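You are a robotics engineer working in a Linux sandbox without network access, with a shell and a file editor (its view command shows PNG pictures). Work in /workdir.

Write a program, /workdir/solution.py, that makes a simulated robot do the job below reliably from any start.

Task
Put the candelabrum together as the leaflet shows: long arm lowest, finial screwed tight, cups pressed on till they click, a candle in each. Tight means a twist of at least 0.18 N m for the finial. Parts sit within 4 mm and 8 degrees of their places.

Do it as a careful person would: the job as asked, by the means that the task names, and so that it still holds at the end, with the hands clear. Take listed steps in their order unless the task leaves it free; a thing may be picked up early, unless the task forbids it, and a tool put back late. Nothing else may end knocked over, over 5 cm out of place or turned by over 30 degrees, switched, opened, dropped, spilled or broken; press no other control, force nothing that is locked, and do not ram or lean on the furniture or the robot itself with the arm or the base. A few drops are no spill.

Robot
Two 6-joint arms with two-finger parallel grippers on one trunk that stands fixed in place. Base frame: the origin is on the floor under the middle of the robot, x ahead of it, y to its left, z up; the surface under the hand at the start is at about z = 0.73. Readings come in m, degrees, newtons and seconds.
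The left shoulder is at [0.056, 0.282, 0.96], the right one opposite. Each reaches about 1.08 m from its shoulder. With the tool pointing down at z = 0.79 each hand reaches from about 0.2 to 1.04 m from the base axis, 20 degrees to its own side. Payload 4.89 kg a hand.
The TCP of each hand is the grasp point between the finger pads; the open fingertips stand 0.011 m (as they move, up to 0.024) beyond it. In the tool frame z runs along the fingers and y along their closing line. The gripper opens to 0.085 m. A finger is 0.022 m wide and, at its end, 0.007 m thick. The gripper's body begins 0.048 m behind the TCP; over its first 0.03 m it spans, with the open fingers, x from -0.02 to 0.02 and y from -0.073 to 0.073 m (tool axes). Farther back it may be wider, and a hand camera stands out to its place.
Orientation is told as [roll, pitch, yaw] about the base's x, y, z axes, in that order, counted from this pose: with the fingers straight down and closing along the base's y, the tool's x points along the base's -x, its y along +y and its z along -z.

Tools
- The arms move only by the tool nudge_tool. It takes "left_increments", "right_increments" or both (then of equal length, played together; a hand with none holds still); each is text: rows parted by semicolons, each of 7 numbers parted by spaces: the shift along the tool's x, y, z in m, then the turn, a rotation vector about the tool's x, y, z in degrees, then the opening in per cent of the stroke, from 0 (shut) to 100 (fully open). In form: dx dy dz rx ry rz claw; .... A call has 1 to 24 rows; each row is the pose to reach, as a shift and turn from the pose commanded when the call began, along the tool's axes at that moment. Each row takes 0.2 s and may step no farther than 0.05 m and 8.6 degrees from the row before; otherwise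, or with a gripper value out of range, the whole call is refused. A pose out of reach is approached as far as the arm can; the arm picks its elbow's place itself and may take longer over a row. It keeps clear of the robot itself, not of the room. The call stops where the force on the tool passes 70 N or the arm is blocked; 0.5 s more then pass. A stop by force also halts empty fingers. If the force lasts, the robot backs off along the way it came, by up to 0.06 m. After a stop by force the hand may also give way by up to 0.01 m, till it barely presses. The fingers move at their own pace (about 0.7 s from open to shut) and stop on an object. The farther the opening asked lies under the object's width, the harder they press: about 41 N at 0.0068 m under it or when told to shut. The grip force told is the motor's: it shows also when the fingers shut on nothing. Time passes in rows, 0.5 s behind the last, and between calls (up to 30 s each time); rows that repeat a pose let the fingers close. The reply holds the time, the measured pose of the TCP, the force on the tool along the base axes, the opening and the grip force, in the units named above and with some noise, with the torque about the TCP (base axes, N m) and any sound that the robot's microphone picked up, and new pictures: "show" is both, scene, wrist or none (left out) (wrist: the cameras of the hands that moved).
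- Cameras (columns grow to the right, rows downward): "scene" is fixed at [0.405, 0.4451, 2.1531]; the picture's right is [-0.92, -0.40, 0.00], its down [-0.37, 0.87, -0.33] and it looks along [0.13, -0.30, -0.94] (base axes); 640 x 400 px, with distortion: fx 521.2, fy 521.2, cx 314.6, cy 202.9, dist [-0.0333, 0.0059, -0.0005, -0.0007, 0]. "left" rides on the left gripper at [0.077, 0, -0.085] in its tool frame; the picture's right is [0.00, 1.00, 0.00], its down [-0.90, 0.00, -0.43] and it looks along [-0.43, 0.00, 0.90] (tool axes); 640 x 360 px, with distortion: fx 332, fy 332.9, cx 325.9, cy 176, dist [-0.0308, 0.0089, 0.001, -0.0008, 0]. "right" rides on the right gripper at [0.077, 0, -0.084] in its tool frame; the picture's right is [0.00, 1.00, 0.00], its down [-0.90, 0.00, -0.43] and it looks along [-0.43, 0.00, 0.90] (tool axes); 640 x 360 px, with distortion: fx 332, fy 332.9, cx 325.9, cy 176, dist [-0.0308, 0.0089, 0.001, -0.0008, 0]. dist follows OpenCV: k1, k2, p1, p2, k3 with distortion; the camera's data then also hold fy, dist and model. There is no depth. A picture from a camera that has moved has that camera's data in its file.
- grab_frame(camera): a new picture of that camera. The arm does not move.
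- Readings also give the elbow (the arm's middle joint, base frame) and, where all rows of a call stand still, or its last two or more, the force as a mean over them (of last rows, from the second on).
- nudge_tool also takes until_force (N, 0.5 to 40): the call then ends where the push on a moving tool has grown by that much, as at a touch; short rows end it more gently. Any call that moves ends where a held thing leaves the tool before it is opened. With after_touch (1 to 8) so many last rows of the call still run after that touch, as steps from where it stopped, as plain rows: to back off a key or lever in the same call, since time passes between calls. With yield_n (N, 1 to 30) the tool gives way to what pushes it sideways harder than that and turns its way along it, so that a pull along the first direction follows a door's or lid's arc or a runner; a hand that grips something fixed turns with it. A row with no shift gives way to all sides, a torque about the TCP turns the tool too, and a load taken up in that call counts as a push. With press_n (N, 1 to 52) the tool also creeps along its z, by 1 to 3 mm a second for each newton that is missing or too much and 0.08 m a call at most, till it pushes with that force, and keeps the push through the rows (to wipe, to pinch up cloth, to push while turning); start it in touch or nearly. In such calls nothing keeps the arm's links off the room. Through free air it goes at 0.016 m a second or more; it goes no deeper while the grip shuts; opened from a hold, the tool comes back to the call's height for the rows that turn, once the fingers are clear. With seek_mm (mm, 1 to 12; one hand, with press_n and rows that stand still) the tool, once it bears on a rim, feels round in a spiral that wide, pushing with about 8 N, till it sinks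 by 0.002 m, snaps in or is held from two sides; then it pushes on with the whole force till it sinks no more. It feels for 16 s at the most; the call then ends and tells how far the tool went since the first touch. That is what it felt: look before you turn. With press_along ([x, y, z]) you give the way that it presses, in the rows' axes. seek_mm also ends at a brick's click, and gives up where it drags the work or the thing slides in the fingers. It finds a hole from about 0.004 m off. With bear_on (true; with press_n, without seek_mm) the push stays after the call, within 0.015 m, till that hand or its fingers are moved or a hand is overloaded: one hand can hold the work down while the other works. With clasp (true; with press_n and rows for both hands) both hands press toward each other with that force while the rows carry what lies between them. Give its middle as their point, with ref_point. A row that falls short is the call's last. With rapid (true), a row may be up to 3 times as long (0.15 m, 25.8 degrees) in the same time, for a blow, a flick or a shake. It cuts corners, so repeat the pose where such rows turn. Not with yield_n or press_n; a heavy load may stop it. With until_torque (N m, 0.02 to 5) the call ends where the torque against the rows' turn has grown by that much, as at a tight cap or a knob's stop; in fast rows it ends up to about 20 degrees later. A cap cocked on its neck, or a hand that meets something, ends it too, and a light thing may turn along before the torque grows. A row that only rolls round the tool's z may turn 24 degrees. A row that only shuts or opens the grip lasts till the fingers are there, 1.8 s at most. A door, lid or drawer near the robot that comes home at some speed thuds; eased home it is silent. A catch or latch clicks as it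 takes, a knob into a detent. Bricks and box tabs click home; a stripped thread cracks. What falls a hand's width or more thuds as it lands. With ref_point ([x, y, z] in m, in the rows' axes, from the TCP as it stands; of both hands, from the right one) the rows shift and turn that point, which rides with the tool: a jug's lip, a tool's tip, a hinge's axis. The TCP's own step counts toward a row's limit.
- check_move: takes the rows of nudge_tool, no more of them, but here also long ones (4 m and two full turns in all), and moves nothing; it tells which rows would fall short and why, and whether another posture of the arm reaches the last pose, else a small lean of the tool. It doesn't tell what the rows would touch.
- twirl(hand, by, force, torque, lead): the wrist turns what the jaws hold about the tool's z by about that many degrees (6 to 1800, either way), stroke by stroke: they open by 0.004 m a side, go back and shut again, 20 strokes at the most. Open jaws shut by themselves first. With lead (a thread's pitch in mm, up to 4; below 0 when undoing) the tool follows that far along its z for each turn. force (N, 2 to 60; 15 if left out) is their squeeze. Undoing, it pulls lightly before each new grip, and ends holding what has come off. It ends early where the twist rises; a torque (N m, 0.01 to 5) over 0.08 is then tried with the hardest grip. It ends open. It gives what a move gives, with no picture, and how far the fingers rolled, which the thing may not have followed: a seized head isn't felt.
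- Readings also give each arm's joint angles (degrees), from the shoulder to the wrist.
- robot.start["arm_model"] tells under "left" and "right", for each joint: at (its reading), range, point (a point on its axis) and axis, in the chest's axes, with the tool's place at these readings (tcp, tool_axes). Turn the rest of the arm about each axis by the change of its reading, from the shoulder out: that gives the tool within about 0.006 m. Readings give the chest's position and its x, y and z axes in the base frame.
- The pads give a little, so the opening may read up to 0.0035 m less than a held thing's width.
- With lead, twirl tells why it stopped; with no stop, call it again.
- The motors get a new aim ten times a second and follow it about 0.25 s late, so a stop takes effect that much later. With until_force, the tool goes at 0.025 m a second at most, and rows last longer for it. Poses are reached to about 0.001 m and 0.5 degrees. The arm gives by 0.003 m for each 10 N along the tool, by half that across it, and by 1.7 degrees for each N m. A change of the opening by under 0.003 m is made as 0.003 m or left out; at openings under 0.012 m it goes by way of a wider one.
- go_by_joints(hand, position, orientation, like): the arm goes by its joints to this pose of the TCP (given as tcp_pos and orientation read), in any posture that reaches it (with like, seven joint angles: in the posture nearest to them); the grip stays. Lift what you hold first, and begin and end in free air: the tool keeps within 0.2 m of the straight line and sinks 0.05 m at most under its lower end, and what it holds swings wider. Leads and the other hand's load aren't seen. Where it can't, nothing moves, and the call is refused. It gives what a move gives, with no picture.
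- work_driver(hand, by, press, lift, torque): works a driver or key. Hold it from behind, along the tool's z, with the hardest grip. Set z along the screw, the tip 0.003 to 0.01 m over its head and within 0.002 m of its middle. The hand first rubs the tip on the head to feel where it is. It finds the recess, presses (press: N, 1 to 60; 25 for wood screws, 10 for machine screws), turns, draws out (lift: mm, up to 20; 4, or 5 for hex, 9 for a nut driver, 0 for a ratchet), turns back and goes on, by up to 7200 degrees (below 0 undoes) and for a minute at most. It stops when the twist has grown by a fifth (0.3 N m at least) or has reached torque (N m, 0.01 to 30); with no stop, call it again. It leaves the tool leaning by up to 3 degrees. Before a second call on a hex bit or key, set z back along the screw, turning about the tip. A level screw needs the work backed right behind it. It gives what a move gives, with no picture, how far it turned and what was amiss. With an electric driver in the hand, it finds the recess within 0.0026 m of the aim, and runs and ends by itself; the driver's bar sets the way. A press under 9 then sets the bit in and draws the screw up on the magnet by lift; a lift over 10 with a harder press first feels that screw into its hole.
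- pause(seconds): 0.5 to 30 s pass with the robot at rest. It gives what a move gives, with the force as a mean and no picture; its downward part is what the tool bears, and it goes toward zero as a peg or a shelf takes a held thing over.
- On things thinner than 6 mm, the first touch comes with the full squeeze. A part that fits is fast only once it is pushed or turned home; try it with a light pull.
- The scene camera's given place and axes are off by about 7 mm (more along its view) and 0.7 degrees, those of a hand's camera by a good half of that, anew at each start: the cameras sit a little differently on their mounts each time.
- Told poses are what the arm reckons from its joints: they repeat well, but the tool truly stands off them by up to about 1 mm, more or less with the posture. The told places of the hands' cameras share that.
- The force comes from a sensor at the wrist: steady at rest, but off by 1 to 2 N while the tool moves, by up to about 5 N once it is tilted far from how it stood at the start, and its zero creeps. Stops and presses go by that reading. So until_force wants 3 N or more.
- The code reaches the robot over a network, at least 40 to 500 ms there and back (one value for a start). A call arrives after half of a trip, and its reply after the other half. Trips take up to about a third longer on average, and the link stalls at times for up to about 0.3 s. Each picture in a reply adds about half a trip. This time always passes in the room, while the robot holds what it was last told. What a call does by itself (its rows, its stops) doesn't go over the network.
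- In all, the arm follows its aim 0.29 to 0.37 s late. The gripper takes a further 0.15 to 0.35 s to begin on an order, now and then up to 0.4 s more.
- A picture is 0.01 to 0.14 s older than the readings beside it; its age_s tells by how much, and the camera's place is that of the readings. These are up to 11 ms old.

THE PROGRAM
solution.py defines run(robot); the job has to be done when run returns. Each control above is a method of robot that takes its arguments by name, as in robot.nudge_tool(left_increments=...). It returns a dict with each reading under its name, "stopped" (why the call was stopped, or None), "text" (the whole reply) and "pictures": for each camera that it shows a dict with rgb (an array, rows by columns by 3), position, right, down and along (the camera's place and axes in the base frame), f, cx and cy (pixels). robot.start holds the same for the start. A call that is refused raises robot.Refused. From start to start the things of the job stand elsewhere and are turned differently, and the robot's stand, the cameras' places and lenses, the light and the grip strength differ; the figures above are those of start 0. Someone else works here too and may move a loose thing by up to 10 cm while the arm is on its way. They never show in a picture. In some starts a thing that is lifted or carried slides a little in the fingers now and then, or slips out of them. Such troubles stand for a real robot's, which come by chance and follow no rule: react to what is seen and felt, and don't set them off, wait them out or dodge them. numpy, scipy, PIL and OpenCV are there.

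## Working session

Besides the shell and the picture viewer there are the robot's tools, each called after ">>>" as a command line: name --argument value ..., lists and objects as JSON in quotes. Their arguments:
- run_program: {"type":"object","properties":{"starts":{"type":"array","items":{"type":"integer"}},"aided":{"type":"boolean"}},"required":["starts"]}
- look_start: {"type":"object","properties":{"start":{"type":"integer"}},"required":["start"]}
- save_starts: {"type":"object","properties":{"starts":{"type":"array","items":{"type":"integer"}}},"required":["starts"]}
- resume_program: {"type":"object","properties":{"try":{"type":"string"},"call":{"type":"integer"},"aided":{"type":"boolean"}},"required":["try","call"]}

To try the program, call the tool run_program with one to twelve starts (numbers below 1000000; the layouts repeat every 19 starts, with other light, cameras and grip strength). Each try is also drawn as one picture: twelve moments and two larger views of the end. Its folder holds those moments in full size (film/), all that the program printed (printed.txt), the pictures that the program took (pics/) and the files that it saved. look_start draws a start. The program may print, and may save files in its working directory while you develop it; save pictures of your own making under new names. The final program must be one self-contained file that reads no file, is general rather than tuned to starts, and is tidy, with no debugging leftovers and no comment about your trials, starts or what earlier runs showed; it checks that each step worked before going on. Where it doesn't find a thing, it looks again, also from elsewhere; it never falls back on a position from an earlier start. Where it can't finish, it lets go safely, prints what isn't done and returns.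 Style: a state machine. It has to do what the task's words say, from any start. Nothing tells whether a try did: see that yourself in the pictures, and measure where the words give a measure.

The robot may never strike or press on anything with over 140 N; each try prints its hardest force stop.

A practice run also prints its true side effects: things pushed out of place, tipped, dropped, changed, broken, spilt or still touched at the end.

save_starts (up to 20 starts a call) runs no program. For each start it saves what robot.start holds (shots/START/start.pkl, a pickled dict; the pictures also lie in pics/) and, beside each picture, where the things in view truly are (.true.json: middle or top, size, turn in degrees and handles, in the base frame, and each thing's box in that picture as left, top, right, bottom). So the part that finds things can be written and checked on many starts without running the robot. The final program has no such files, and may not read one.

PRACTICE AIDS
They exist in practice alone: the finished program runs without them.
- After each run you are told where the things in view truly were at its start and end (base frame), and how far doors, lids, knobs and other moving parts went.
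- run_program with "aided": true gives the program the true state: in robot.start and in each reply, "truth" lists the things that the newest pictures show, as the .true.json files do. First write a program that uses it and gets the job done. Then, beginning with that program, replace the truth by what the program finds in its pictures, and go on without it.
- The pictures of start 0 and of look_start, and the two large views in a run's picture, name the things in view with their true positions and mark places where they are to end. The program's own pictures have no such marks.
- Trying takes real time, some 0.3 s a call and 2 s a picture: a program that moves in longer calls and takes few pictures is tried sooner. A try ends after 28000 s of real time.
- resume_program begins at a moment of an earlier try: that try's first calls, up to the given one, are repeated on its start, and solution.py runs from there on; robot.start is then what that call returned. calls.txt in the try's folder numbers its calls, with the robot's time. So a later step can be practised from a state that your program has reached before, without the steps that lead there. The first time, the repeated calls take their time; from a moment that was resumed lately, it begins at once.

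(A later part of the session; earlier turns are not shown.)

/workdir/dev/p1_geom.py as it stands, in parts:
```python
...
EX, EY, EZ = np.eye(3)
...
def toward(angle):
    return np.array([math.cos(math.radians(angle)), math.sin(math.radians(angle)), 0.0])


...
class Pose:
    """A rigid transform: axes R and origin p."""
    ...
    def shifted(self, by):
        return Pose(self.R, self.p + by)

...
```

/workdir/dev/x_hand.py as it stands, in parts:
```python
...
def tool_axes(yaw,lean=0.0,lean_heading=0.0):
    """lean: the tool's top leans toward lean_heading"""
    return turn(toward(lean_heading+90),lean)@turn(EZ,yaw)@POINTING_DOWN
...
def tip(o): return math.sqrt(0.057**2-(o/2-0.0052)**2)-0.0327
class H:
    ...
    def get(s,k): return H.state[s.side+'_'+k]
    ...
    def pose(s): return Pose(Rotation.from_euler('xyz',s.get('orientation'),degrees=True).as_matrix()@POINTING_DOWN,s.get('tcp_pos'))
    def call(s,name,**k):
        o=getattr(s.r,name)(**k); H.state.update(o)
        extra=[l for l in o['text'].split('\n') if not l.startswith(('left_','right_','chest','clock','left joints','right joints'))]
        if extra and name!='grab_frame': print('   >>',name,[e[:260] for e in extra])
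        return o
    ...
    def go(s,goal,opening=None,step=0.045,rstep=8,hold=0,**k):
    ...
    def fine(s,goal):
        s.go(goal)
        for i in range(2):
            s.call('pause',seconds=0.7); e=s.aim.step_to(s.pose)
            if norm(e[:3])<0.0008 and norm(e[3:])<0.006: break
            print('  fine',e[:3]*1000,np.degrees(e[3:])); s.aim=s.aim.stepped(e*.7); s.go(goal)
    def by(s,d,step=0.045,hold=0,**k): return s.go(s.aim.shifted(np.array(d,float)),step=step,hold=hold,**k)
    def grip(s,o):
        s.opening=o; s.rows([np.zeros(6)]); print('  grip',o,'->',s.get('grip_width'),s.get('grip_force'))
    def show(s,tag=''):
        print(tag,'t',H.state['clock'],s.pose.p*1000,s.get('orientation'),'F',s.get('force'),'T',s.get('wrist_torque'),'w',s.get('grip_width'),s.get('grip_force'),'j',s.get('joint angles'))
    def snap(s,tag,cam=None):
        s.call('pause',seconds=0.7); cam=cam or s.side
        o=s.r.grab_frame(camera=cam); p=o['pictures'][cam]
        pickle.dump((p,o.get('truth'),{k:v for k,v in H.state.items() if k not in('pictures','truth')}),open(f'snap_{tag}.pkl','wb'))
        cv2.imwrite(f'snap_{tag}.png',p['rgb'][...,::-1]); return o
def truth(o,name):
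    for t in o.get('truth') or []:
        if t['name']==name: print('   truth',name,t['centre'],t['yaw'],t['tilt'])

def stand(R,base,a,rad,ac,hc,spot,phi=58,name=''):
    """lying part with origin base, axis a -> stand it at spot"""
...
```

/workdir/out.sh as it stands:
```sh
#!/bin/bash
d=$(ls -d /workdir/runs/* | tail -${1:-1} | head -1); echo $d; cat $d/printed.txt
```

View /workdir/start0/pics/000_scene.png

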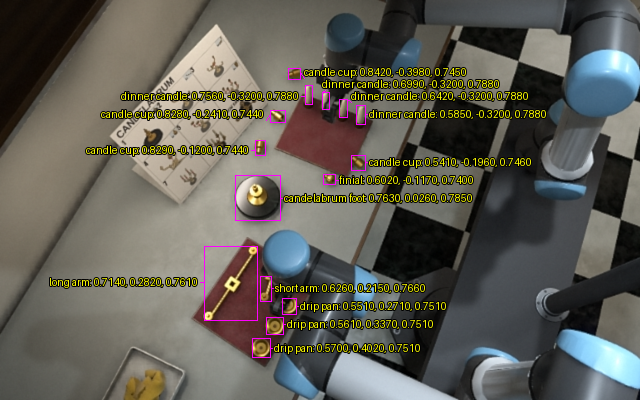

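```bash
cd /workdir; cat runs/009_start3/printed.txt | tail -30; cat runs/008_start3/printed.txt | tail -40; python3 -c "
import json
for t in json.load(open('shots/3/pics/000_scene.true.json'))['things']: print(t['name'],t['centre'],t['yaw'],t['tilt'])
"; tail -5 runs/009_start3/calls.txt
```

```text
   >> twirl ['fingers rolled: 720.0', 'strokes: 6']
tw t 259.0 [649.5 -60.  859.4] [-0.4, 0.8, 0.1] F [-0.8, 0.3, 0.8] T [-0.05, -0.11, 0.0] w 0.042 0.1 j [20.3, 35.4, 0.0, 85.8, 120.4, 90.1, 20.1]
{'stopped': None, 'clock': 259.0, 'fingers rolled': 720.0, 'strokes': 6}
   truth finial [0.65, -0.061, 0.853] 90.0 0
   truth candelabrum foot [0.65, -0.061, 0.785] -105.0 0
   >> twirl ['fingers rolled: 720.0', 'strokes: 6']
tw t 315.1 [649.9 -60.  856.6] [-0.9, 1.1, 0.7] F [-0.8, 0.5, 0.6] T [-0.09, -0.11, 0.0] w 0.042 0.0 j [20.4, 35.9, 0.0, 85.3, 119.9, 90.5, 19.7]
{'stopped': None, 'clock': 315.1, 'fingers rolled': 720.0, 'strokes': 6}
   truth finial [0.65, -0.061, 0.851] 90.0 0
   truth candelabrum foot [0.65, -0.061, 0.785] -105.0 0
   >> twirl ['fingers rolled: 720.0', 'strokes: 6']
tw t 369.6 [650.1 -59.5 853.1] [-1.7, 1.7, 0.7] F [-1.0, 0.3, 0.9] T [-0.07, -0.14, 0.0] w 0.042 0.0 j [20.6, 36.5, 0.0, 84.6, 119.0, 91.0, 19.9]
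{'stopped': None, 'clock': 369.6, 'fingers rolled': 720.0, 'strokes': 6}
   truth finial [0.65, -0.061, 0.848] 90.0 0
   truth candelabrum foot [0.65, -0.061, 0.785] -105.0 0
   >> twirl ['fingers rolled: 21.0', 'strokes: 2', 'stopped: the twist at the wrist rose to the torque asked for']
tw t 385.7 [650.2 -59.7 852.8] [-1.5, 0.7, -23.8] F [-1.4, 0.1, 0.5] T [-0.05, -0.2, 0.0] w 0.042 0.1 j [20.4, 36.3, 0.0, 85.2, 119.9, 90.6, 44.2]
{'stopped': 'the twist at the wrist rose to the torque asked for', 'clock': 385.7, 'fingers rolled': 21.0, 'strokes': 2}
   truth finial [0.65, -0.061, 0.848] 83.0 0
   truth candelabrum foot [0.65, -0.061, 0.785] -105.0 0
grasp [ 0.569 -0.576  0.758] (array([0.559, 0.   , 0.   ]), 90.00000000000001)
  fine [-0.56  -0.2    1.284] [ 0.  -0.3  0. ]
  grip 0.015 -> 0.0281 43.5
g t 152.2 [ 569.1 -575.6  758.4] [0.0, -31.8, 90.0] F [-0.4, 1.7, 0.5] T [-0.23, 0.01, -0.01] w 0.0281 43.5 j [-42.4, 33.7, 0.0, 108.8, 119.9, 67.1, -137.0]
above t 162.2 [ 569.7 -575.5  914.6] [-0.2, 58.2, -90.1] F [0.5, 4.2, -2.5] T [-0.1, 0.11, 0.06] w 0.0281 44.2 j [-47.7, 30.3, 0.0, 91.8, 72.0, 55.2, 25.7]
   >> nudge_tool ["stopped in row 7 (right hand): the force on the tool changed by as much as was asked; the commanded pose now lies on the row's line, as far along as the tool got"]
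set t 167.2 [ 569.8 -574.7  755.3] [-0.3, 58.3, -90.1] F [0.9, 4.2, 0.9] T [-0.18, 0.17, 0.09] w 0.0281 43.3 j [-47.6, 44.6, 0.0, 96.2, 90.5, 55.1, 25.6]
dz 0.0011481361193603767
  grip 0.041 -> 0.0411 0.0
   truth finial [0.569, -0.561, 0.75] 180.0 0
  grip 0.015 -> 0.0281 43.6
  fine [-0.6    0.2    2.092] [ 0.1 -0.2 -0.1]
  fine [-0.5    0.3    1.192] [ 0.1 -0.2 -0.1]
   >> nudge_tool ["stopped in row 7 (right hand): the force on the tool changed by as much as was asked; the commanded pose now lies on the row's line, as far along as the tool got"]
on stud t 203.8 [650.  -60.  862.1] [-0.1, 0.4, -0.4] F [-0.5, -0.3, 0.7] T [0.03, 0.02, 0.01] w 0.0281 43.6 j [20.2, 35.1, 0.0, 86.1, 120.8, 89.9, 20.6]
bottom at [ -0.2     0.2   105.408]
   truth finial [0.65, -0.061, 0.856] 89.0 0
candelabrum foot [0.65, -0.061, 0.785] -105.0 0
long arm [0.64, 0.194, 0.761] -91.0 0
short arm [0.565, 0.195, 0.766] -91.0 0
drip pan [0.482, 0.295, 0.751] -91.0 0
dinner candle [0.485, -0.42, 0.788] -90.0 0
drip pan [0.481, 0.229, 0.751] -91.0 0
dinner candle [0.542, -0.42, 0.788] -90.0 0
drip pan [0.48, 0.163, 0.751] -91.0 0
dinner candle [0.599, -0.42, 0.788] -90.0 0
drip pan [0.479, 0.097, 0.751] -91.0 0
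dinner candle [0.656, -0.42, 0.788] -90.0 0
finial [0.577, -0.35, 0.751] -43.0 90
candle cup [0.465, -0.295, 0.752] 178.0 90
candle cup [0.501, -0.244, 0.752] 9.0 90
candle cup [0.745, -0.228, 0.744] -7.0 90
candle cup [0.792, -0.321, 0.744] -119.0 90
146 370.9 s pause
147 371.1 s grab_frame
148 385.7 s twirl
149 387.0 s pause
150 387.1 s grab_frame
```

```bash
cd /workdir; python3 -c "
import json,glob
for s in range(19):
    T=[]
    for f in glob.glob(f'shots/{s}/pics/*.true.json'):
        for t in json.load(open(f))['things']:
            if not any(u['name']==t['name'] and u['centre']==t['centre'] for u in T): T.append(t)
    print('---',s)
    for n in ['candelabrum foot','long arm','short arm','finial','candle cup','drip pan','dinner candle']:
        print('  ',n[:8],' | '.join('%.3f,%.3f y%d t%d'%(t['centre'][0],t['centre'][1],t['yaw'],t['tilt']) if n not in('drip pan','dinner candle') else '%.3f,%.3f'%(t['centre'][0],t['centre'][1]) for t in T if t['name']==n))
    print('   other',[(t['name'],t['centre']) for t in T if t['name'] not in ['candelabrum foot','long arm','short arm','finial','candle cup','drip pan','dinner candle']])
"
```

```text
--- 0
   candelab 0.763,0.026 y-24 t0
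   long arm 0.714,0.282 y-98 t0
   short ar 0.626,0.215 y100 t0
   finial 0.602,-0.117 y-161 t113
   candle c 0.541,-0.196 y-109 t96 | 0.842,-0.398 y-48 t90 | 0.828,-0.241 y-106 t90 | 0.829,-0.120 y18 t90
   drip pan 0.570,0.402 | 0.561,0.337 | 0.551,0.271 | 0.542,0.206
   dinner c 0.585,-0.320 | 0.642,-0.320 | 0.699,-0.320 | 0.756,-0.320
   other []
--- 1
   candelab 0.571,-0.087 y-16 t0
   long arm 0.658,0.134 y-75 t0
   short ar 0.558,0.383 y95 t9
   finial 0.489,-0.222 y-137 t90
   candle c 0.451,-0.296 y-24 t90 | 0.503,-0.272 y-86 t90 | 0.625,-0.289 y76 t90 | 0.752,-0.276 y106 t90
   drip pan 0.476,0.331 | 0.478,0.265 | 0.481,0.200 | 0.484,0.134
   dinner c 0.475,-0.385 | 0.532,-0.382 | 0.589,-0.378 | 0.646,-0.375
   other []
--- 2
   candelab 0.599,-0.046 y-173 t0
   long arm 0.726,0.180 y91 t0
   short ar 0.632,0.212 y-78 t0
   finial 0.502,-0.282 y-8 t90
   candle c 0.447,-0.196 y141 t90 | 0.552,-0.296 y-127 t90 | 0.679,-0.201 y74 t90 | 0.736,-0.378 y141 t90
   drip pan 0.519,0.308 | 0.525,0.242 | 0.532,0.177 | 0.538,0.111
   dinner c 0.535,-0.420 | 0.592,-0.420 | 0.649,-0.420 | 0.706,-0.420
   other []
--- 3
   candelab 0.650,-0.061 y-105 t0
   long arm 0.640,0.194 y-91 t0
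   short ar 0.565,0.195 y-91 t0
   finial 0.577,-0.350 y-43 t90
   candle c 0.465,-0.295 y178 t90 | 0.501,-0.244 y9 t90 | 0.745,-0.228 y-7 t90 | 0.792,-0.321 y-119 t90
   drip pan 0.482,0.295 | 0.481,0.229 | 0.480,0.163 | 0.479,0.097
   dinner c 0.485,-0.420 | 0.542,-0.420 | 0.599,-0.420 | 0.656,-0.420
   other []
--- 4
   candelab 0.677,-0.063 y-22 t0
   long arm 0.807,0.182 y66 t16
   short ar 0.668,0.210 y-93 t0
   finial 0.522,-0.308 y138 t90
   candle c 0.627,-0.287 y100 t90 | 0.677,-0.256 y67 t90 | 0.757,-0.341 y-29 t90 | 0.834,-0.302 y-174 t90
   drip pan 0.588,0.312 | 0.585,0.246 | 0.582,0.181 | 0.579,0.115
   dinner c 0.585,-0.420 | 0.642,-0.420 | 0.699,-0.420 | 0.756,-0.420
   other []
--- 5
   candelab 0.756,-0.060 y117 t0
   long arm 0.905,0.111 y-76 t3
   short ar 0.775,0.178 y70 t0
   finial 0.701,-0.293 y92 t90
   candle c 0.702,-0.241 y-15 t90 | 0.913,-0.477 y166 t72 | 0.795,-0.308 y136 t90 | 0.925,-0.304 y126 t90
   drip pan 0.690,0.302 | 0.682,0.237 | 0.675,0.171 | 0.667,0.105
   dinner c 0.685,-0.420 | 0.742,-0.420 | 0.799,-0.420 | 0.856,-0.420
   other []
--- 6
   candelab 0.660,-0.038 y132 t0
   long arm 0.757,0.193 y79 t0
   short ar 0.671,0.272 y-86 t0
   finial 0.563,-0.328 y-43 t90
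   candle c 0.597,-0.247 y-85 t90 | 0.682,-0.217 y-109 t90 | 0.851,-0.172 y16 t90 | 0.772,-0.325 y-16 t90
   drip pan 0.611,0.341 | 0.607,0.275 | 0.603,0.209 | 0.598,0.143
   dinner c 0.588,-0.380 | 0.645,-0.378 | 0.702,-0.375 | 0.759,-0.373
   other []
--- 7
   candelab 0.535,0.098 y99 t0
   long arm 0.684,0.245 y99 t0
   short ar 0.609,0.461 y100 t0
   finial 0.469,-0.208 y100 t90
   candle c 0.476,-0.091 y-145 t90 | 0.567,-0.181 y20 t90 | 0.620,-0.176 y151 t90 | 0.731,-0.081 y163 t90
   drip pan 0.491,0.462 | 0.496,0.397 | 0.501,0.331 | 0.507,0.265
   dinner c 0.485,-0.270 | 0.542,-0.270 | 0.599,-0.270 | 0.656,-0.270
   other []
--- 8
   candelab 0.714,-0.079 y-29 t0
   long arm 0.869,0.076 y95 t0
   short ar 0.688,0.169 y-89 t0
   finial 0.658,-0.316 y95 t90
   candle c 0.608,-0.288 y16 t90 | 0.709,-0.267 y-118 t90 | 0.885,-0.240 y140 t90 | 0.869,-0.392 y-123 t90
   drip pan 0.602,0.267 | 0.602,0.201 | 0.603,0.135 | 0.604,0.069
   dinner c 0.631,-0.432 | 0.688,-0.427 | 0.744,-0.422 | 0.801,-0.417
   other []
--- 9
   candelab 0.624,0.008 y81 t0
   long arm 0.745,0.261 y-110 t0
   short ar 0.643,0.341 y91 t0
   finial 0.503,-0.178 y63 t90
   candle c 0.504,-0.255 y119 t90 | 0.573,-0.215 y16 t90 | 0.702,-0.106 y-159 t90 | 0.793,-0.240 y-151 t90
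   drip pan 0.574,0.378 | 0.566,0.312 | 0.559,0.247 | 0.551,0.181
   dinner c 0.532,-0.350 | 0.589,-0.347 | 0.646,-0.345 | 0.702,-0.343
   other []
--- 10
   candelab 0.541,-0.075 y-138 t0
   long arm 0.663,0.156 y65 t0
   short ar 0.543,0.168 y60 t0
   finial 0.468,-0.279 y1 t90
   candle c 0.460,-0.339 y-15 t90 | 0.584,-0.251 y31 t90 | 0.729,-0.229 y152 t90 | 0.789,-0.359 y15 t90
   drip pan 0.487,0.326 | 0.476,0.261 | 0.464,0.196 | 0.453,0.131
   dinner c 0.485,-0.420 | 0.542,-0.420 | 0.599,-0.420 | 0.656,-0.420
   other []
--- 11
   candelab 0.806,0.001 y110 t0
   long arm 0.797,0.258 y-84 t0
   short ar 0.699,0.311 y-97 t0
   finial 0.660,-0.215 y-101 t90
   candle c 0.768,-0.137 y31 t74 | 0.667,-0.164 y42 t90 | 0.895,-0.283 y166 t72 | 0.883,-0.147 y-165 t90
   drip pan 0.661,0.410 | 0.645,0.346 | 0.629,0.282 | 0.613,0.218
   dinner c 0.625,-0.339 | 0.682,-0.345 | 0.738,-0.351 | 0.795,-0.358
   other []
--- 12
   candelab 0.731,-0.057 y117 t0
   long arm 0.777,0.205 y79 t0
   short ar 0.688,0.363 y-93 t0
   finial 0.695,-0.201 y20 t90
   candle c 0.567,-0.233 y14 t90 | 0.662,-0.254 y76 t90 | 0.830,-0.240 y-148 t90 | 0.818,-0.338 y-64 t90
   drip pan 0.597,0.345 | 0.600,0.279 | 0.602,0.213 | 0.604,0.147
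   dinner c 0.585,-0.370 | 0.642,-0.370 | 0.699,-0.370 | 0.756,-0.370
   other []
--- 13
   candelab 0.709,-0.129 y122 t0
   long arm 0.703,0.070 y40 t0
   short ar 0.627,0.236 y-91 t0
   finial 0.639,-0.275 y-57 t90
   candle c 0.540,-0.327 y-121 t90 | 0.513,-0.241 y163 t90 | 0.672,-0.347 y9 t90 | 0.784,-0.370 y122 t90
   drip pan 0.523,0.283 | 0.530,0.217 | 0.537,0.152 | 0.543,0.086
   dinner c 0.535,-0.420 | 0.592,-0.420 | 0.649,-0.420 | 0.706,-0.420
   other []
--- 14
   candelab 0.768,-0.108 y-118 t0
   long arm 0.920,0.119 y-75 t15
   short ar 0.785,0.239 y89 t0
   finial 0.657,-0.293 y102 t90
   candle c 0.658,-0.384 y17 t90 | 0.767,-0.340 y-127 t90 | 0.916,-0.231 y3 t90 | 0.962,-0.322 y-64 t90
   drip pan 0.698,0.284 | 0.698,0.218 | 0.698,0.152 | 0.698,0.086
   dinner c 0.678,-0.431 | 0.735,-0.431 | 0.792,-0.431 | 0.849,-0.431
   other []
--- 15
   candelab 0.576,0.047 y-158 t0
   long arm 0.691,0.328 y112 t0
   short ar 0.578,0.334 y-79 t0
   finial 0.504,-0.103 y-29 t90
   candle c 0.479,-0.172 y147 t90 | 0.441,-0.307 y8 t90 | 0.742,-0.081 y133 t90 | 0.685,-0.226 y-9 t90
   drip pan 0.476,0.415 | 0.488,0.350 | 0.501,0.285 | 0.514,0.221
   dinner c 0.485,-0.270 | 0.542,-0.270 | 0.599,-0.270 | 0.656,-0.270
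   other []
--- 16
   candelab 0.775,0.071 y42 t0
   long arm 0.802,0.344 y-88 t0
   short ar 0.732,0.375 y-73 t0
   finial 0.564,-0.248 y-119 t113
   candle c 0.635,-0.135 y-19 t90 | 0.692,-0.200 y0 t0 | 0.791,-0.178 y67 t90 | 0.885,-0.081 y17 t90
   drip pan 0.638,0.436 | 0.641,0.370 | 0.644,0.304 | 0.646,0.238
   dinner c 0.635,-0.270 | 0.692,-0.270 | 0.749,-0.270 | 0.806,-0.270
   other []
--- 17
   candelab 0.601,-0.103 y55 t0
   long arm 0.771,0.111 y-99 t0
   short ar 0.710,0.291 y-5 t10
   finial 0.454,-0.378 y165 t113
   candle c 0.524,-0.245 y-2 t90 | 0.592,-0.350 y0 t0 | 0.649,-0.350 y0 t0 | 0.796,-0.253 y5 t90
   drip pan 0.494,0.313 | 0.496,0.247 | 0.497,0.181 | 0.499,0.115
   dinner c 0.535,-0.420 | 0.592,-0.420 | 0.649,-0.420 | 0.706,-0.420
   other []
--- 18
   candelab 0.689,-0.104 y38 t0
   long arm 0.690,0.172 y-105 t0
   short ar 0.610,0.117 y-95 t0
   finial 0.607,-0.254 y-83 t90
   candle c 0.511,-0.324 y-32 t90 | 0.578,-0.188 y-126 t90 | 0.781,-0.266 y15 t90 | 0.785,-0.343 y-7 t90
   drip pan 0.561,0.308 | 0.544,0.244 | 0.527,0.180 | 0.511,0.117
   dinner c 0.535,-0.420 | 0.592,-0.420 | 0.649,-0.420 | 0.706,-0.420
   other []
```

```bash
cd /workdir; cat > dev/e6.py <<'EOF'
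def run(robot):
    L,R=H(robot,'left'),H(robot,'right')
    F=np.array([0.650,-0.0605,0.73]); yaw=75
    R.by([0,0,0.12]); R.go(Pose(tool_axes(0),[0.55,-0.35,1.02]),0.05)
    pegs=[F+toward(yaw+180)*.105+EZ*.104,F+toward(yaw)*.105+EZ*.104]
    pans=[np.array([0.479,0.097,0.748]),np.array([0.480,0.163,0.748])]
    for k in range(2):
        G=Pose(tool_axes(90),pans[k]+EZ*(tip(.045)-0.002))
        L.go(G.shifted(EZ*.18),0.062); L.go(G.shifted(EZ*.03)); L.fine(G); L.grip(0.03); L.show('pan')
        L.by([0,0,0.17]); L.snap(f'panheld{k}')
        T=Pose(tool_axes(yaw),pegs[k]+EZ*(tip(.045)-0.002))
        L.go(T.shifted(EZ*.08)); L.fine(T.shifted(EZ*.025)); L.snap(f'panover{k}')
        L.go(T.shifted(-EZ*.003),step=0.003,until_force=5); L.show('set'); print('dz',L.pose.p[2]-T.p[2])
        L.grip(0.06); L.by([0,0,0.06]); o=L.snap(f'panset{k}'); truth(o,'drip pan'); L.by([0,0,0.06])
    L.go(Pose(tool_axes(0),[0.55,0.3,1.1]))
    # cup
    c=np.array([0.501,-0.244,0.752]); a=toward(9-90)
    G=Pose(tool_axes(-81+180),c+a*0.008+EZ*(tip(.028)-0.011))
    R.go(G.shifted(EZ*.2),0.046); R.go(G.shifted(EZ*.03)); R.fine(G); R.grip(0.015)
    R.by([0,0,0.16]); T=Pose(tool_axes(90),[0.57,-0.56-0.008,0.744+tip(.028)-0.011])
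    R.go(T.shifted(EZ*.17)); R.go(T.shifted(EZ*.01)); R.go(T.shifted(-EZ*.004),step=0.002,until_force=4); R.grip(0.046); R.by([0,0,0.08]); o=R.snap('cuplaid'); truth(o,'candle cup')
    stand(R,np.array([0.57,-0.56+0.018,0.7443]),-EY,0.0143,0.026,0.006,np.array([0.57,-0.56,0.73]),name='candle cup0')
EOF
cat dev/p1_geom.py dev/x_hand.py dev/e6.py > solution.py
```

```text
(no output)
```

>>> resume_program --try "009_start3" --call 150 --aided true

```text
start 3: the program ran to its end; ended at 506 s after 79 calls; force stops 0; side effects: none; picture: runs/010_start3/film.png
truly, at the start (base frame, m): candelabrum foot middle [0.65, -0.061, 0.785], turned -105.0 degrees; long arm middle [0.64, 0.194, 0.761], turned -91.0 degrees; short arm middle [0.565, 0.195, 0.766], turned -91.0 degrees; drip pan middle [0.482, 0.295, 0.751], turned -91.0 degrees; dinner candle middle [0.485, -0.42, 0.788], turned -90.0 degrees; drip pan middle [0.481, 0.229, 0.751], turned -91.0 degrees; dinner candle middle [0.542, -0.42, 0.788], turned -90.0 degrees; drip pan middle [0.48, 0.163, 0.751], turned -91.0 degrees; dinner candle middle [0.599, -0.42, 0.788], turned -90.0 degrees; drip pan middle [0.479, 0.097, 0.751], turned -91.0 degrees; dinner candle middle [0.656, -0.42, 0.788], turned -90.0 degrees; finial middle [0.577, -0.35, 0.751], turned -43.0 degrees; candle cup middle [0.465, -0.295, 0.752], turned 178.0 degrees; candle cup middle [0.501, -0.244, 0.752], turned 9.0 degrees; candle cup middle [0.745, -0.228, 0.744], turned -7.0 degrees; candle cup middle [0.792, -0.321, 0.744], turned -119.0 degrees
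truly, at the end (base frame, m): candelabrum foot middle [0.65, -0.061, 0.785], turned -105.0 degrees; long arm middle [0.65, -0.061, 0.823], turned -105.0 degrees; short arm middle [0.65, -0.061, 0.842], turned -15.0 degrees; drip pan middle [0.482, 0.295, 0.751], turned -91.0 degrees; dinner candle middle [0.485, -0.42, 0.788], turned -90.0 degrees; drip pan middle [0.481, 0.229, 0.751], turned -91.0 degrees; dinner candle middle [0.542, -0.42, 0.788], turned -90.0 degrees; drip pan middle [0.677, 0.041, 0.837], turned -106.0 degrees; dinner candle middle [0.599, -0.42, 0.788], turned -90.0 degrees; drip pan middle [0.623, -0.162, 0.837], turned -106.0 degrees; dinner candle middle [0.656, -0.42, 0.788], turned -90.0 degrees; finial middle [0.65, -0.061, 0.848], turned 83.0 degrees; candle cup middle [0.465, -0.295, 0.753], turned 178.0 degrees; candle cup middle [0.57, -0.561, 0.748], turned -176.0 degrees; candle cup middle [0.745, -0.228, 0.744], turned -7.0 degrees; candle cup middle [0.792, -0.321, 0.744], turned -119.0 degrees
006112327239954363
  grip 0.06 -> 0.0597 0.0
   truth drip pan [0.482, 0.295, 0.751] -91.0 0
   truth drip pan [0.481, 0.229, 0.751] -91.0 0
   truth drip pan [0.48, 0.163, 0.751] -91.0 0
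   truth drip pan [0.623, -0.162, 0.837] -106.0 0
  fine [-0.2    0.3    0.011] [-0.3   -0.101  0.2  ]
  fine [-0.3   -0.4    0.211] [ 0.2   -0.101 -0.3  ]
  grip 0.03 -> 0.0449 43.7
pan t 430.8 [479.3 163.2 767.4] [-0.2, 0.4, 89.8] F [-0.6, 0.4, 0.5] T [-0.07, -0.09, 0.0] w 0.0449 43.7 j [15.5, 24.2, 0.0, 125.6, 150.1, 89.7, 105.3]
   >> nudge_tool ["stopped in row 10 (left hand): the force on the tool changed by as much as was asked; the commanded pose now lies on the row's line, as far along as the tool got"]
set t 443.0 [677.1  41.2 853.3] [-0.1, 0.3, 75.0] F [-0.2, 0.1, 1.5] T [-0.02, -0.02, -0.02] w 0.0449 43.5 j [20.8, 39.4, 0.0, 80.1, 119.7, 89.7, 95.7]
dz -0.0003112327239954693
  grip 0.06 -> 0.0597 0.0
   truth drip pan [0.482, 0.295, 0.751] -91.0 0
   truth drip pan [0.481, 0.229, 0.751] -91.0 0
   truth drip pan [0.677, 0.041, 0.837] -106.0 0
   truth drip pan [0.623, -0.162, 0.837] -106.0 0
  fine [0.11  0.576 0.117] [-0.4   -0.101  0.4  ]
  grip 0.015 -> 0.0287 44.0
   >> nudge_tool ["stopped in row 8 (right hand): the force on the tool changed by as much as was asked; the commanded pose now lies on the row's line, as far along as the tool got"]
  grip 0.046 -> 0.0464 0.0
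   truth candle cup [0.465, -0.295, 0.753] 178.0 90
   truth candle cup [0.571, -0.56, 0.745] 0.0 90
grasp [ 0.57  -0.58   0.758] (array([0.559, 0.   , 0.   ]), 90.0)
  grip 0.015 -> 0.0287 43.6
g t 482.6 [ 569.5 -580.2  758.1] [-0.2, -32.1, 90.2] F [-0.3, 2.2, 0.2] T [-0.27, 0.0, -0.02] w 0.0287 43.6 j [-42.8, 34.0, 0.0, 108.3, 119.4, 67.0, -137.6]
above t 492.6 [ 569.5 -574.   927.9] [0.2, 58.3, -89.7] F [0.4, 4.3, -0.9] T [-0.24, 0.11, 0.02] w 0.0287 44.3 j [-47.6, 29.2, 0.0, 91.3, 70.4, 55.1, 25.5]
  fine [ 0.004 -0.222 -0.04 ] [ 0.14   0.3   -0.211]
   >> nudge_tool ["stopped in row 8 (right hand): the force on the tool changed by as much as was asked; the commanded pose now lies on the row's line, as far along as the tool got"]
set t 500.1 [ 570.  -573.7  769.5] [0.3, 57.9, -89.6] F [0.7, 4.0, -0.2] T [-0.19, 0.09, 0.01] w 0.0287 44.1 j [-47.5, 42.8, 0.0, 96.5, 89.7, 55.2, 25.8]
dz 0.0013250535084224913
  grip 0.0426 -> 0.0428 0.1
   truth candle cup [0.465, -0.295, 0.753] 178.0 90
   truth candle cup [0.57, -0.561, 0.748] -176.0 0
   truth candle cup [0.792, -0.321, 0.744] -119.0 90
```

```bash
cd /workdir; tail -2 runs/010_start3/calls.txt; cat > dev/e7.py <<'EOF'
def run(robot):
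    L,R=H(robot,'left'),H(robot,'right')
    F=np.array([0.650,-0.0605,0.73]); yaw=75
    peg=F+toward(yaw+180)*.105+EZ*.1061
    c=np.array([0.570,-0.561,0.73])
    G=Pose(tool_axes(0),c+EZ*(0.016+tip(.0287)))
    R.go(G.shifted(EZ*.12),0.046); R.go(G.shifted(EZ*.03)); R.fine(G); R.grip(0.0); R.show('cup')
    R.by([0,0,0.16]); R.snap('cupheld')
    T=Pose(tool_axes(yaw-90),peg+EZ*(0.016+tip(.0287)))
    R.go(T.shifted(EZ*.06)); R.fine(T.shifted(EZ*.015)); R.snap('cupover')
    R.go(T.shifted(-EZ*.003),step=0.002,until_force=4); R.show('touch'); print('dz',R.pose.p[2]-T.p[2])
    for i in range(14):
        R.by([0,0,-0.001],hold=3); o=R.call('pause',seconds=0.5); print(i,'dz %.1f'%((R.pose.p[2]-T.p[2])*1000),R.pose.p*1000,R.get('orientation'),o['right_mean force'],R.get('wrist_torque'))
        q=robot.grab_frame(camera='right'); 
        for n in('candle cup','candelabrum foot'):
            for t in q['truth']:
                if t['name']==n and t['centre'][2]>0.77: print('     ',n,t['centre'],t['tilt'])
        if o['right_mean force'][2]>32: break
    R.snap('pressed')
EOF
cat dev/p1_geom.py dev/x_hand.py dev/e7.py > solution.py
```

```text
228 504.2 s grab_frame
229 505.5 s nudge_tool
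```

>>> resume_program --try "010_start3" --call 229 --aided true

```text
start 3: the program ran to its end; ended at 575 s after 61 calls; force stops 0; side effects: cup is still touched; picture: runs/011_start3/film.png
truly, at the start (base frame, m): candelabrum foot middle [0.65, -0.061, 0.785], turned -105.0 degrees; long arm middle [0.64, 0.194, 0.761], turned -91.0 degrees; short arm middle [0.565, 0.195, 0.766], turned -91.0 degrees; drip pan middle [0.482, 0.295, 0.751], turned -91.0 degrees; dinner candle middle [0.485, -0.42, 0.788], turned -90.0 degrees; drip pan middle [0.481, 0.229, 0.751], turned -91.0 degrees; dinner candle middle [0.542, -0.42, 0.788], turned -90.0 degrees; drip pan middle [0.48, 0.163, 0.751], turned -91.0 degrees; dinner candle middle [0.599, -0.42, 0.788], turned -90.0 degrees; drip pan middle [0.479, 0.097, 0.751], turned -91.0 degrees; dinner candle middle [0.656, -0.42, 0.788], turned -90.0 degrees; finial middle [0.577, -0.35, 0.751], turned -43.0 degrees; candle cup middle [0.465, -0.295, 0.752], turned 178.0 degrees; candle cup middle [0.501, -0.244, 0.752], turned 9.0 degrees; candle cup middle [0.745, -0.228, 0.744], turned -7.0 degrees; candle cup middle [0.792, -0.321, 0.744], turned -119.0 degrees
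truly, at the end (base frame, m): candelabrum foot middle [0.65, -0.061, 0.785], turned -104.0 degrees; long arm middle [0.65, -0.062, 0.824], turned -104.0 degrees; short arm middle [0.65, -0.061, 0.842], turned -14.0 degrees; drip pan middle [0.482, 0.295, 0.751], turned -91.0 degrees; dinner candle middle [0.485, -0.42, 0.788], turned -90.0 degrees; drip pan middle [0.481, 0.229, 0.751], turned -91.0 degrees; dinner candle middle [0.542, -0.42, 0.788], turned -90.0 degrees; drip pan middle [0.676, 0.041, 0.839], turned -105.0 degrees; dinner candle middle [0.599, -0.42, 0.788], turned -90.0 degrees; drip pan middle [0.624, -0.163, 0.837], turned -106.0 degrees; dinner candle middle [0.656, -0.42, 0.788], turned -90.0 degrees; finial middle [0.65, -0.061, 0.849], turned 83.0 degrees; candle cup middle [0.465, -0.295, 0.753], turned 178.0 degrees; candle cup middle [0.624, -0.164, 0.854], turned 168.0 degrees; candle cup middle [0.745, -0.228, 0.744], turned -7.0 degrees; candle cup middle [0.792, -0.321, 0.744], turned -119.0 degrees
8] [-0.15, -0.02, 0.01]
      candle cup [0.624, -0.163, 0.855] 1
      candelabrum foot [0.65, -0.061, 0.785] 0
1 dz 1.2 [ 623.2 -162.2  876.9] [0.2, 0.0, -14.8] [-0.78, 0.64, 5.82] [-0.21, -0.03, 0.0]
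      candle cup [0.624, -0.163, 0.855] 1
      candelabrum foot [0.65, -0.061, 0.785] 0
2 dz 1.2 [ 623.2 -162.2  876.9] [0.1, 0.0, -14.8] [-1.49, 0.32, 8.16] [-0.18, 0.03, 0.0]
      candle cup [0.624, -0.163, 0.855] 1
      candelabrum foot [0.65, -0.061, 0.785] 0
3 dz 1.1 [ 623.2 -162.2  876.8] [0.1, 0.0, -14.8] [-2.03, 0.06, 10.37] [-0.15, 0.04, 0.01]
      candle cup [0.624, -0.163, 0.855] 1
      candelabrum foot [0.65, -0.061, 0.785] 0
4 dz 1.0 [ 623.3 -162.2  876.7] [0.1, 0.0, -14.8] [-2.51, -0.11, 12.56] [-0.21, 0.07, 0.01]
      candle cup [0.624, -0.163, 0.855] 1
      candelabrum foot [0.65, -0.061, 0.785] 0
5 dz 0.9 [ 623.1 -162.3  876.6] [0.2, -0.2, -14.8] [-0.6, 0.13, 14.44] [-0.14, 0.01, 0.0]
      candle cup [0.624, -0.163, 0.855] 1
      candelabrum foot [0.65, -0.061, 0.785] 0
6 dz 0.9 [ 623.3 -162.2  876.6] [0.2, 0.0, -14.8] [-2.79, -0.17, 14.84] [-0.17, 0.07, 0.0]
      candle cup [0.624, -0.163, 0.855] 1
      candelabrum foot [0.65, -0.061, 0.785] 0
7 dz 1.0 [ 623.2 -162.1  876.7] [0.2, 0.0, -14.8] [-3.4, -0.56, 16.93] [-0.14, 0.09, 0.01]
      candle cup [0.624, -0.163, 0.855] 0
      candelabrum foot [0.65, -0.061, 0.785] 0
8 dz 0.8 [ 623.  -162.4  876.5] [0.2, -0.3, -14.8] [-1.63, -0.98, 18.52] [-0.2, 0.01, 0.0]
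      candle cup [0.624, -0.163, 0.855] 1
      candelabrum foot [0.65, -0.061, 0.785] 0
   >> nudge_tool ['heard: snap']
9 dz -0.3 [ 623.3 -162.6  875.4] [0.2, -0.1, -14.8] [-4.77, -0.91, 19.72] [-0.19, 0.07, 0.01]
      candle cup [0.624, -0.163, 0.854] 0
      candelabrum foot [0.65, -0.061, 0.785] 0
10 dz -0.4 [ 623.3 -162.8  875.3] [0.2, -0.1, -14.7] [-4.85, -1.43, 21.48] [-0.08, 0.02, 0.03]
      candle cup [0.624, -0.164, 0.854] 0
      candelabrum foot [0.65, -0.061, 0.785] 0
11 dz -0.3 [ 623.4 -162.4  875.4] [0.1, -0.2, -14.8] [-5.13, -2.92, 24.1] [-0.16, 0.01, 0.03]
      candle cup [0.624, -0.163, 0.854] 0
      candelabrum foot [0.65, -0.061, 0.785] 0
12 dz -0.5 [ 623.4 -162.9  875.2] [0.2, -0.2, -14.8] [-5.66, -3.33, 26.17] [-0.16, 0.03, 0.03]
      candle cup [0.624, -0.164, 0.854] 0
      candelabrum foot [0.65, -0.061, 0.785] 0
13 dz -0.6 [ 623.5 -162.8  875.1] [0.2, -0.3, -14.8] [-6.35, -4.05, 28.09] [-0.12, 0.0, 0.03]
      candle cup [0.624, -0.164, 0.854] 0
      candelabrum foot [0.65, -0.061, 0.785] 0
```

```bash
cd /workdir; ./out.sh
```

```text
/workdir/runs/011_start3
  fine [ 0.5    0.8   -0.339] [-0.001  0.2    0.3  ]
  fine [-0.8    0.1   -0.439] [ 0.   0.2 -0.1]
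  grip 0.0 -> 0.0284 43.9
cup t 519.2 [ 569.8 -560.9  769.9] [0.0, 0.1, 0.1] F [-0.5, 0.7, 0.5] T [-0.11, -0.02, -0.01] w 0.0284 43.9 j [-30.1, 27.2, 0.0, 119.1, 146.2, 90.0, -30.3]
   >> nudge_tool ["stopped in row 10 (right hand): the force on the tool changed by as much as was asked; the commanded pose now lies on the row's line, as far along as the tool got"]
touch t 531.9 [ 623.  -162.2  877.1] [0.2, 0.0, -14.8] F [-0.3, 1.0, 1.7] T [-0.14, -0.06, 0.0] w 0.0284 43.6 j [12.0, 25.5, 0.0, 99.5, 125.0, 89.8, 26.9]
dz 0.001439201036601001
0 dz 1.3 [ 623.  -162.2  877. ] [0.2, 0.0, -14.8] [-0.47, 0.76, 3.68] [-0.15, -0.02, 0.01]
      candle cup [0.624, -0.163, 0.855] 1
      candelabrum foot [0.65, -0.061, 0.785] 0
1 dz 1.2 [ 623.2 -162.2  876.9] [0.2, 0.0, -14.8] [-0.78, 0.64, 5.82] [-0.21, -0.03, 0.0]
      candle cup [0.624, -0.163, 0.855] 1
      candelabrum foot [0.65, -0.061, 0.785] 0
2 dz 1.2 [ 623.2 -162.2  876.9] [0.1, 0.0, -14.8] [-1.49, 0.32, 8.16] [-0.18, 0.03, 0.0]
      candle cup [0.624, -0.163, 0.855] 1
      candelabrum foot [0.65, -0.061, 0.785] 0
3 dz 1.1 [ 623.2 -162.2  876.8] [0.1, 0.0, -14.8] [-2.03, 0.06, 10.37] [-0.15, 0.04, 0.01]
      candle cup [0.624, -0.163, 0.855] 1
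      candelabrum foot [0.65, -0.061, 0.785] 0
4 dz 1.0 [ 623.3 -162.2  876.7] [0.1, 0.0, -14.8] [-2.51, -0.11, 12.56] [-0.21, 0.07, 0.01]
      candle cup [0.624, -0.163, 0.855] 1
      candelabrum foot [0.65, -0.061, 0.785] 0
5 dz 0.9 [ 623.1 -162.3  876.6] [0.2, -0.2, -14.8] [-0.6, 0.13, 14.44] [-0.14, 0.01, 0.0]
      candle cup [0.624, -0.163, 0.855] 1
      candelabrum foot [0.65, -0.061, 0.785] 0
6 dz 0.9 [ 623.3 -162.2  876.6] [0.2, 0.0, -14.8] [-2.79, -0.17, 14.84] [-0.17, 0.07, 0.0]
      candle cup [0.624, -0.163, 0.855] 1
      candelabrum foot [0.65, -0.061, 0.785] 0
7 dz 1.0 [ 623.2 -162.1  876.7] [0.2, 0.0, -14.8] [-3.4, -0.56, 16.93] [-0.14, 0.09, 0.01]
      candle cup [0.624, -0.163, 0.855] 0
      candelabrum foot [0.65, -0.061, 0.785] 0
8 dz 0.8 [ 623.  -162.4  876.5] [0.2, -0.3, -14.8] [-1.63, -0.98, 18.52] [-0.2, 0.01, 0.0]
      candle cup [0.624, -0.163, 0.855] 1
      candelabrum foot [0.65, -0.061, 0.785] 0
   >> nudge_tool ['heard: snap']
9 dz -0.3 [ 623.3 -162.6  875.4] [0.2, -0.1, -14.8] [-4.77, -0.91, 19.72] [-0.19, 0.07, 0.01]
      candle cup [0.624, -0.163, 0.854] 0
      candelabrum foot [0.65, -0.061, 0.785] 0
10 dz -0.4 [ 623.3 -162.8  875.3] [0.2, -0.1, -14.7] [-4.85, -1.43, 21.48] [-0.08, 0.02, 0.03]
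      candle cup [0.624, -0.164, 0.854] 0
      candelabrum foot [0.65, -0.061, 0.785] 0
11 dz -0.3 [ 623.4 -162.4  875.4] [0.1, -0.2, -14.8] [-5.13, -2.92, 24.1] [-0.16, 0.01, 0.03]
      candle cup [0.624, -0.163, 0.854] 0
      candelabrum foot [0.65, -0.061, 0.785] 0
12 dz -0.5 [ 623.4 -162.9  875.2] [0.2, -0.2, -14.8] [-5.66, -3.33, 26.17] [-0.16, 0.03, 0.03]
      candle cup [0.624, -0.164, 0.854] 0
      candelabrum foot [0.65, -0.061, 0.785] 0
13 dz -0.6 [ 623.5 -162.8  875.1] [0.2, -0.3, -14.8] [-6.35, -4.05, 28.09] [-0.12, 0.0, 0.03]
      candle cup [0.624, -0.164, 0.854] 0
      candelabrum foot [0.65, -0.061, 0.785] 0
```

```bash
cd /workdir; tail -1 runs/011_start3/calls.txt; cat > dev/e8.py <<'EOF'
def run(robot):
    L,R=H(robot,'left'),H(robot,'right')
    F=np.array([0.650,-0.061,0.73]); yaw=76
    peg=F+toward(yaw+180)*.105+EZ*.1061
    R.call('pause',seconds=0.5); R.opening=0.0
    R.aim=R.pose.shifted(-EZ*0.008)
    for i in range(5):
        R.by([0,0,0.0025],hold=3); o=R.call('pause',seconds=0.5); print(i,R.pose.p*1000,R.get('orientation'),o['right_mean force'],R.get('wrist_torque'))
    R.grip(0.046); R.by([0,0,0.06]); o=R.snap('cupon'); truth(o,'candle cup');truth(o,'candelabrum foot'); R.by([0,0,0.1])
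    c=np.array([0.485,-0.42,0.738])
    G=Pose(tool_axes(0),c+EZ*(0.055+tip(.0204)))
    R.go(G.shifted(EZ*.2),0.04); R.go(G.shifted(EZ*.07)); R.snap('candle_above'); R.fine(G); R.grip(0.017); R.show('candle')
    for i in range(3):
        R.by([0,0,0.008],hold=3); o=R.call('pause',seconds=0.5); print(i,R.pose.p*1000,R.get('orientation'),o['right_mean force'],R.get('wrist_torque'))
    R.by([0,0,0.16]); R.snap('candleheld')
    T=Pose(tool_axes(yaw-90),peg+EZ*(0.036+0.055+tip(.0204)))
    R.go(T.shifted(EZ*.03)); R.fine(T.shifted(EZ*.005)); R.snap('candleover')
    R.go(T.shifted(-EZ*.03),step=0.003,until_force=4); R.show('touch'); print('dz',R.pose.p[2]-T.p[2])
    for i in range(5):
        R.by([0,0,-0.001],hold=3); o=R.call('pause',seconds=0.5); print(i,'dz %.1f'%((R.pose.p[2]-T.p[2])*1000),R.pose.p*1000,R.get('orientation'),o['right_mean force'],R.get('wrist_torque'))
    R.by([0,0,0.005]); R.grip(0.04); R.by([0,0,0.08]); o=R.snap('candleon'); truth(o,'dinner candle')
    R.go(Pose(tool_axes(0),[0.5,-0.1,1.1]),0.085); R.snap('all')
EOF
cat dev/p1_geom.py dev/x_hand.py dev/e8.py > solution.py
```

```text
290 574.9 s grab_frame
```

>>> resume_program --try "011_start3" --call 290 --aided true

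```text
start 3: the program ran to its end; ended at 656 s after 62 calls; force stops 0; side effects: none; picture: runs/012_start3/film.png
truly, at the start (base frame, m): candelabrum foot middle [0.65, -0.061, 0.785], turned -105.0 degrees; long arm middle [0.64, 0.194, 0.761], turned -91.0 degrees; short arm middle [0.565, 0.195, 0.766], turned -91.0 degrees; drip pan middle [0.482, 0.295, 0.751], turned -91.0 degrees; dinner candle middle [0.485, -0.42, 0.788], turned -90.0 degrees; drip pan middle [0.481, 0.229, 0.751], turned -91.0 degrees; dinner candle middle [0.542, -0.42, 0.788], turned -90.0 degrees; drip pan middle [0.48, 0.163, 0.751], turned -91.0 degrees; dinner candle middle [0.599, -0.42, 0.788], turned -90.0 degrees; drip pan middle [0.479, 0.097, 0.751], turned -91.0 degrees; dinner candle middle [0.656, -0.42, 0.788], turned -90.0 degrees; finial middle [0.577, -0.35, 0.751], turned -43.0 degrees; candle cup middle [0.465, -0.295, 0.752], turned 178.0 degrees; candle cup middle [0.501, -0.244, 0.752], turned 9.0 degrees; candle cup middle [0.745, -0.228, 0.744], turned -7.0 degrees; candle cup middle [0.792, -0.321, 0.744], turned -119.0 degrees
truly, at the end (base frame, m): candelabrum foot middle [0.65, -0.061, 0.785], turned -105.0 degrees; long arm middle [0.65, -0.061, 0.823], turned -104.0 degrees; short arm middle [0.65, -0.061, 0.842], turned -14.0 degrees; drip pan middle [0.482, 0.295, 0.751], turned -91.0 degrees; dinner candle middle [0.624, -0.163, 0.902], turned -104.0 degrees; drip pan middle [0.481, 0.229, 0.751], turned -91.0 degrees; dinner candle middle [0.542, -0.42, 0.788], turned -90.0 degrees; drip pan middle [0.677, 0.041, 0.837], turned -105.0 degrees; dinner candle middle [0.599, -0.42, 0.788], turned -90.0 degrees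; drip pan middle [0.624, -0.162, 0.837], turned -106.0 degrees; dinner candle middle [0.656, -0.42, 0.788], turned -90.0 degrees; finial middle [0.65, -0.061, 0.848], turned 83.0 degrees; candle cup middle [0.465, -0.295, 0.753], turned 178.0 degrees; candle cup middle [0.624, -0.163, 0.854], turned 168.0 degrees; candle cup middle [0.745, -0.228, 0.744], turned -7.0 degrees; candle cup middle [0.792, -0.321, 0.744], turned -119.0 degrees
0 [ 623.6 -162.7  875.4] [0.2, -0.3, -14.8] [-2.35, -3.12, 23.32] [-0.16, -0.04, 0.03]
1 [ 623.6 -162.6  875.5] [0.2, -0.3, -14.8] [-0.9, -0.49, 16.18] [-0.21, -0.11, 0.02]
2 [ 623.6 -162.5  875.6] [0.2, -0.3, -14.8] [0.39, 0.94, 12.01] [-0.21, -0.11, 0.01]
3 [ 623.6 -162.   875.6] [0.0, -0.3, -14.8] [1.92, 2.37, 5.37] [-0.29, -0.14, 0.0]
4 [ 623.5 -162.   875.7] [0.0, -0.3, -14.8] [2.82, 2.08, 0.73] [-0.29, -0.2, -0.01]
  grip 0.046 -> 0.0464 0.1
   truth candle cup [0.465, -0.295, 0.753] 178.0 90
   truth candle cup [0.624, -0.163, 0.854] 168.0 0
   truth candle cup [0.745, -0.228, 0.744] -7.0 90
   truth candle cup [0.792, -0.321, 0.744] -119.0 90
   truth candelabrum foot [0.65, -0.061, 0.785] -105.0 0
  fine [2.6  0.9  3.48] [0.199 0.201 0.5  ]
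  fine [0.3  1.   1.58] [ 0.2  0.1 -0. ]
  grip 0.017 -> 0.0201 17.1
candle t 608.6 [ 484.6 -420.   816.6] [0.3, 0.2, 0.0] F [-1.1, 0.6, 0.4] T [-0.12, -0.15, -0.02] w 0.0201 17.1 j [-18.6, 10.3, 0.0, 134.2, 144.2, 89.7, -18.6]
0 [ 484.5 -420.   824.4] [0.3, 0.2, 0.0] [-0.59, 0.25, 0.24] [-0.07, -0.06, -0.02]
1 [ 484.6 -420.   832.6] [0.3, 0.2, 0.0] [-0.53, 0.09, -0.18] [-0.06, -0.03, 0.0]
2 [ 484.3 -419.8  840.7] [0.3, 0.2, 0.0] [-0.76, -0.19, -0.17] [0.01, -0.11, -0.03]
  fine [ 0.455 -0.648 -1.12 ] [-0.3   -0.099 -0.3  ]
  fine [ 0.285 -0.915 -0.12 ] [-0.201  0.4    0.201]
   >> nudge_tool ["stopped in row 11 (right hand): the force on the tool changed by as much as was asked; the commanded pose now lies on the row's line, as far along as the tool got"]
touch t 634.2 [ 624.8 -162.2  931. ] [-0.2, -0.2, -14.2] F [-1.0, 0.9, 1.3] T [-0.1, -0.08, 0.0] w 0.0201 16.7 j [12.2, 21.9, 0.0, 95.7, 117.8, 90.2, 26.4]
dz -0.02018027826631341
0 dz -20.3 [ 624.7 -162.2  930.9] [-0.2, -0.3, -14.2] [-1.26, 0.62, 3.21] [-0.08, -0.11, 0.0]
1 dz -20.3 [ 624.7 -162.2  930.9] [-0.2, -0.3, -14.3] [-1.68, 0.42, 5.44] [-0.11, -0.06, 0.0]
2 dz -20.3 [ 624.8 -162.1  930.9] [-0.2, -0.3, -14.3] [-2.1, 0.33, 7.62] [-0.12, -0.08, 0.0]
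3 dz -20.3 [ 624.8 -162.1  930.9] [-0.2, -0.4, -14.3] [-2.56, 0.19, 9.72] [-0.15, -0.03, 0.0]
4 dz -20.4 [ 624.8 -162.   930.8] [-0.2, -0.4, -14.3] [-2.98, 0.08, 11.88] [-0.14, -0.06, 0.0]
  grip 0.04 -> 0.0396 0.0
   truth dinner candle [0.624, -0.163, 0.902] -104.0 0
   truth dinner candle [0.542, -0.42, 0.788] -90.0 0
   truth dinner candle [0.599, -0.42, 0.788] -90.0 0
   truth dinner candle [0.656, -0.42, 0.788] -90.0 0
```

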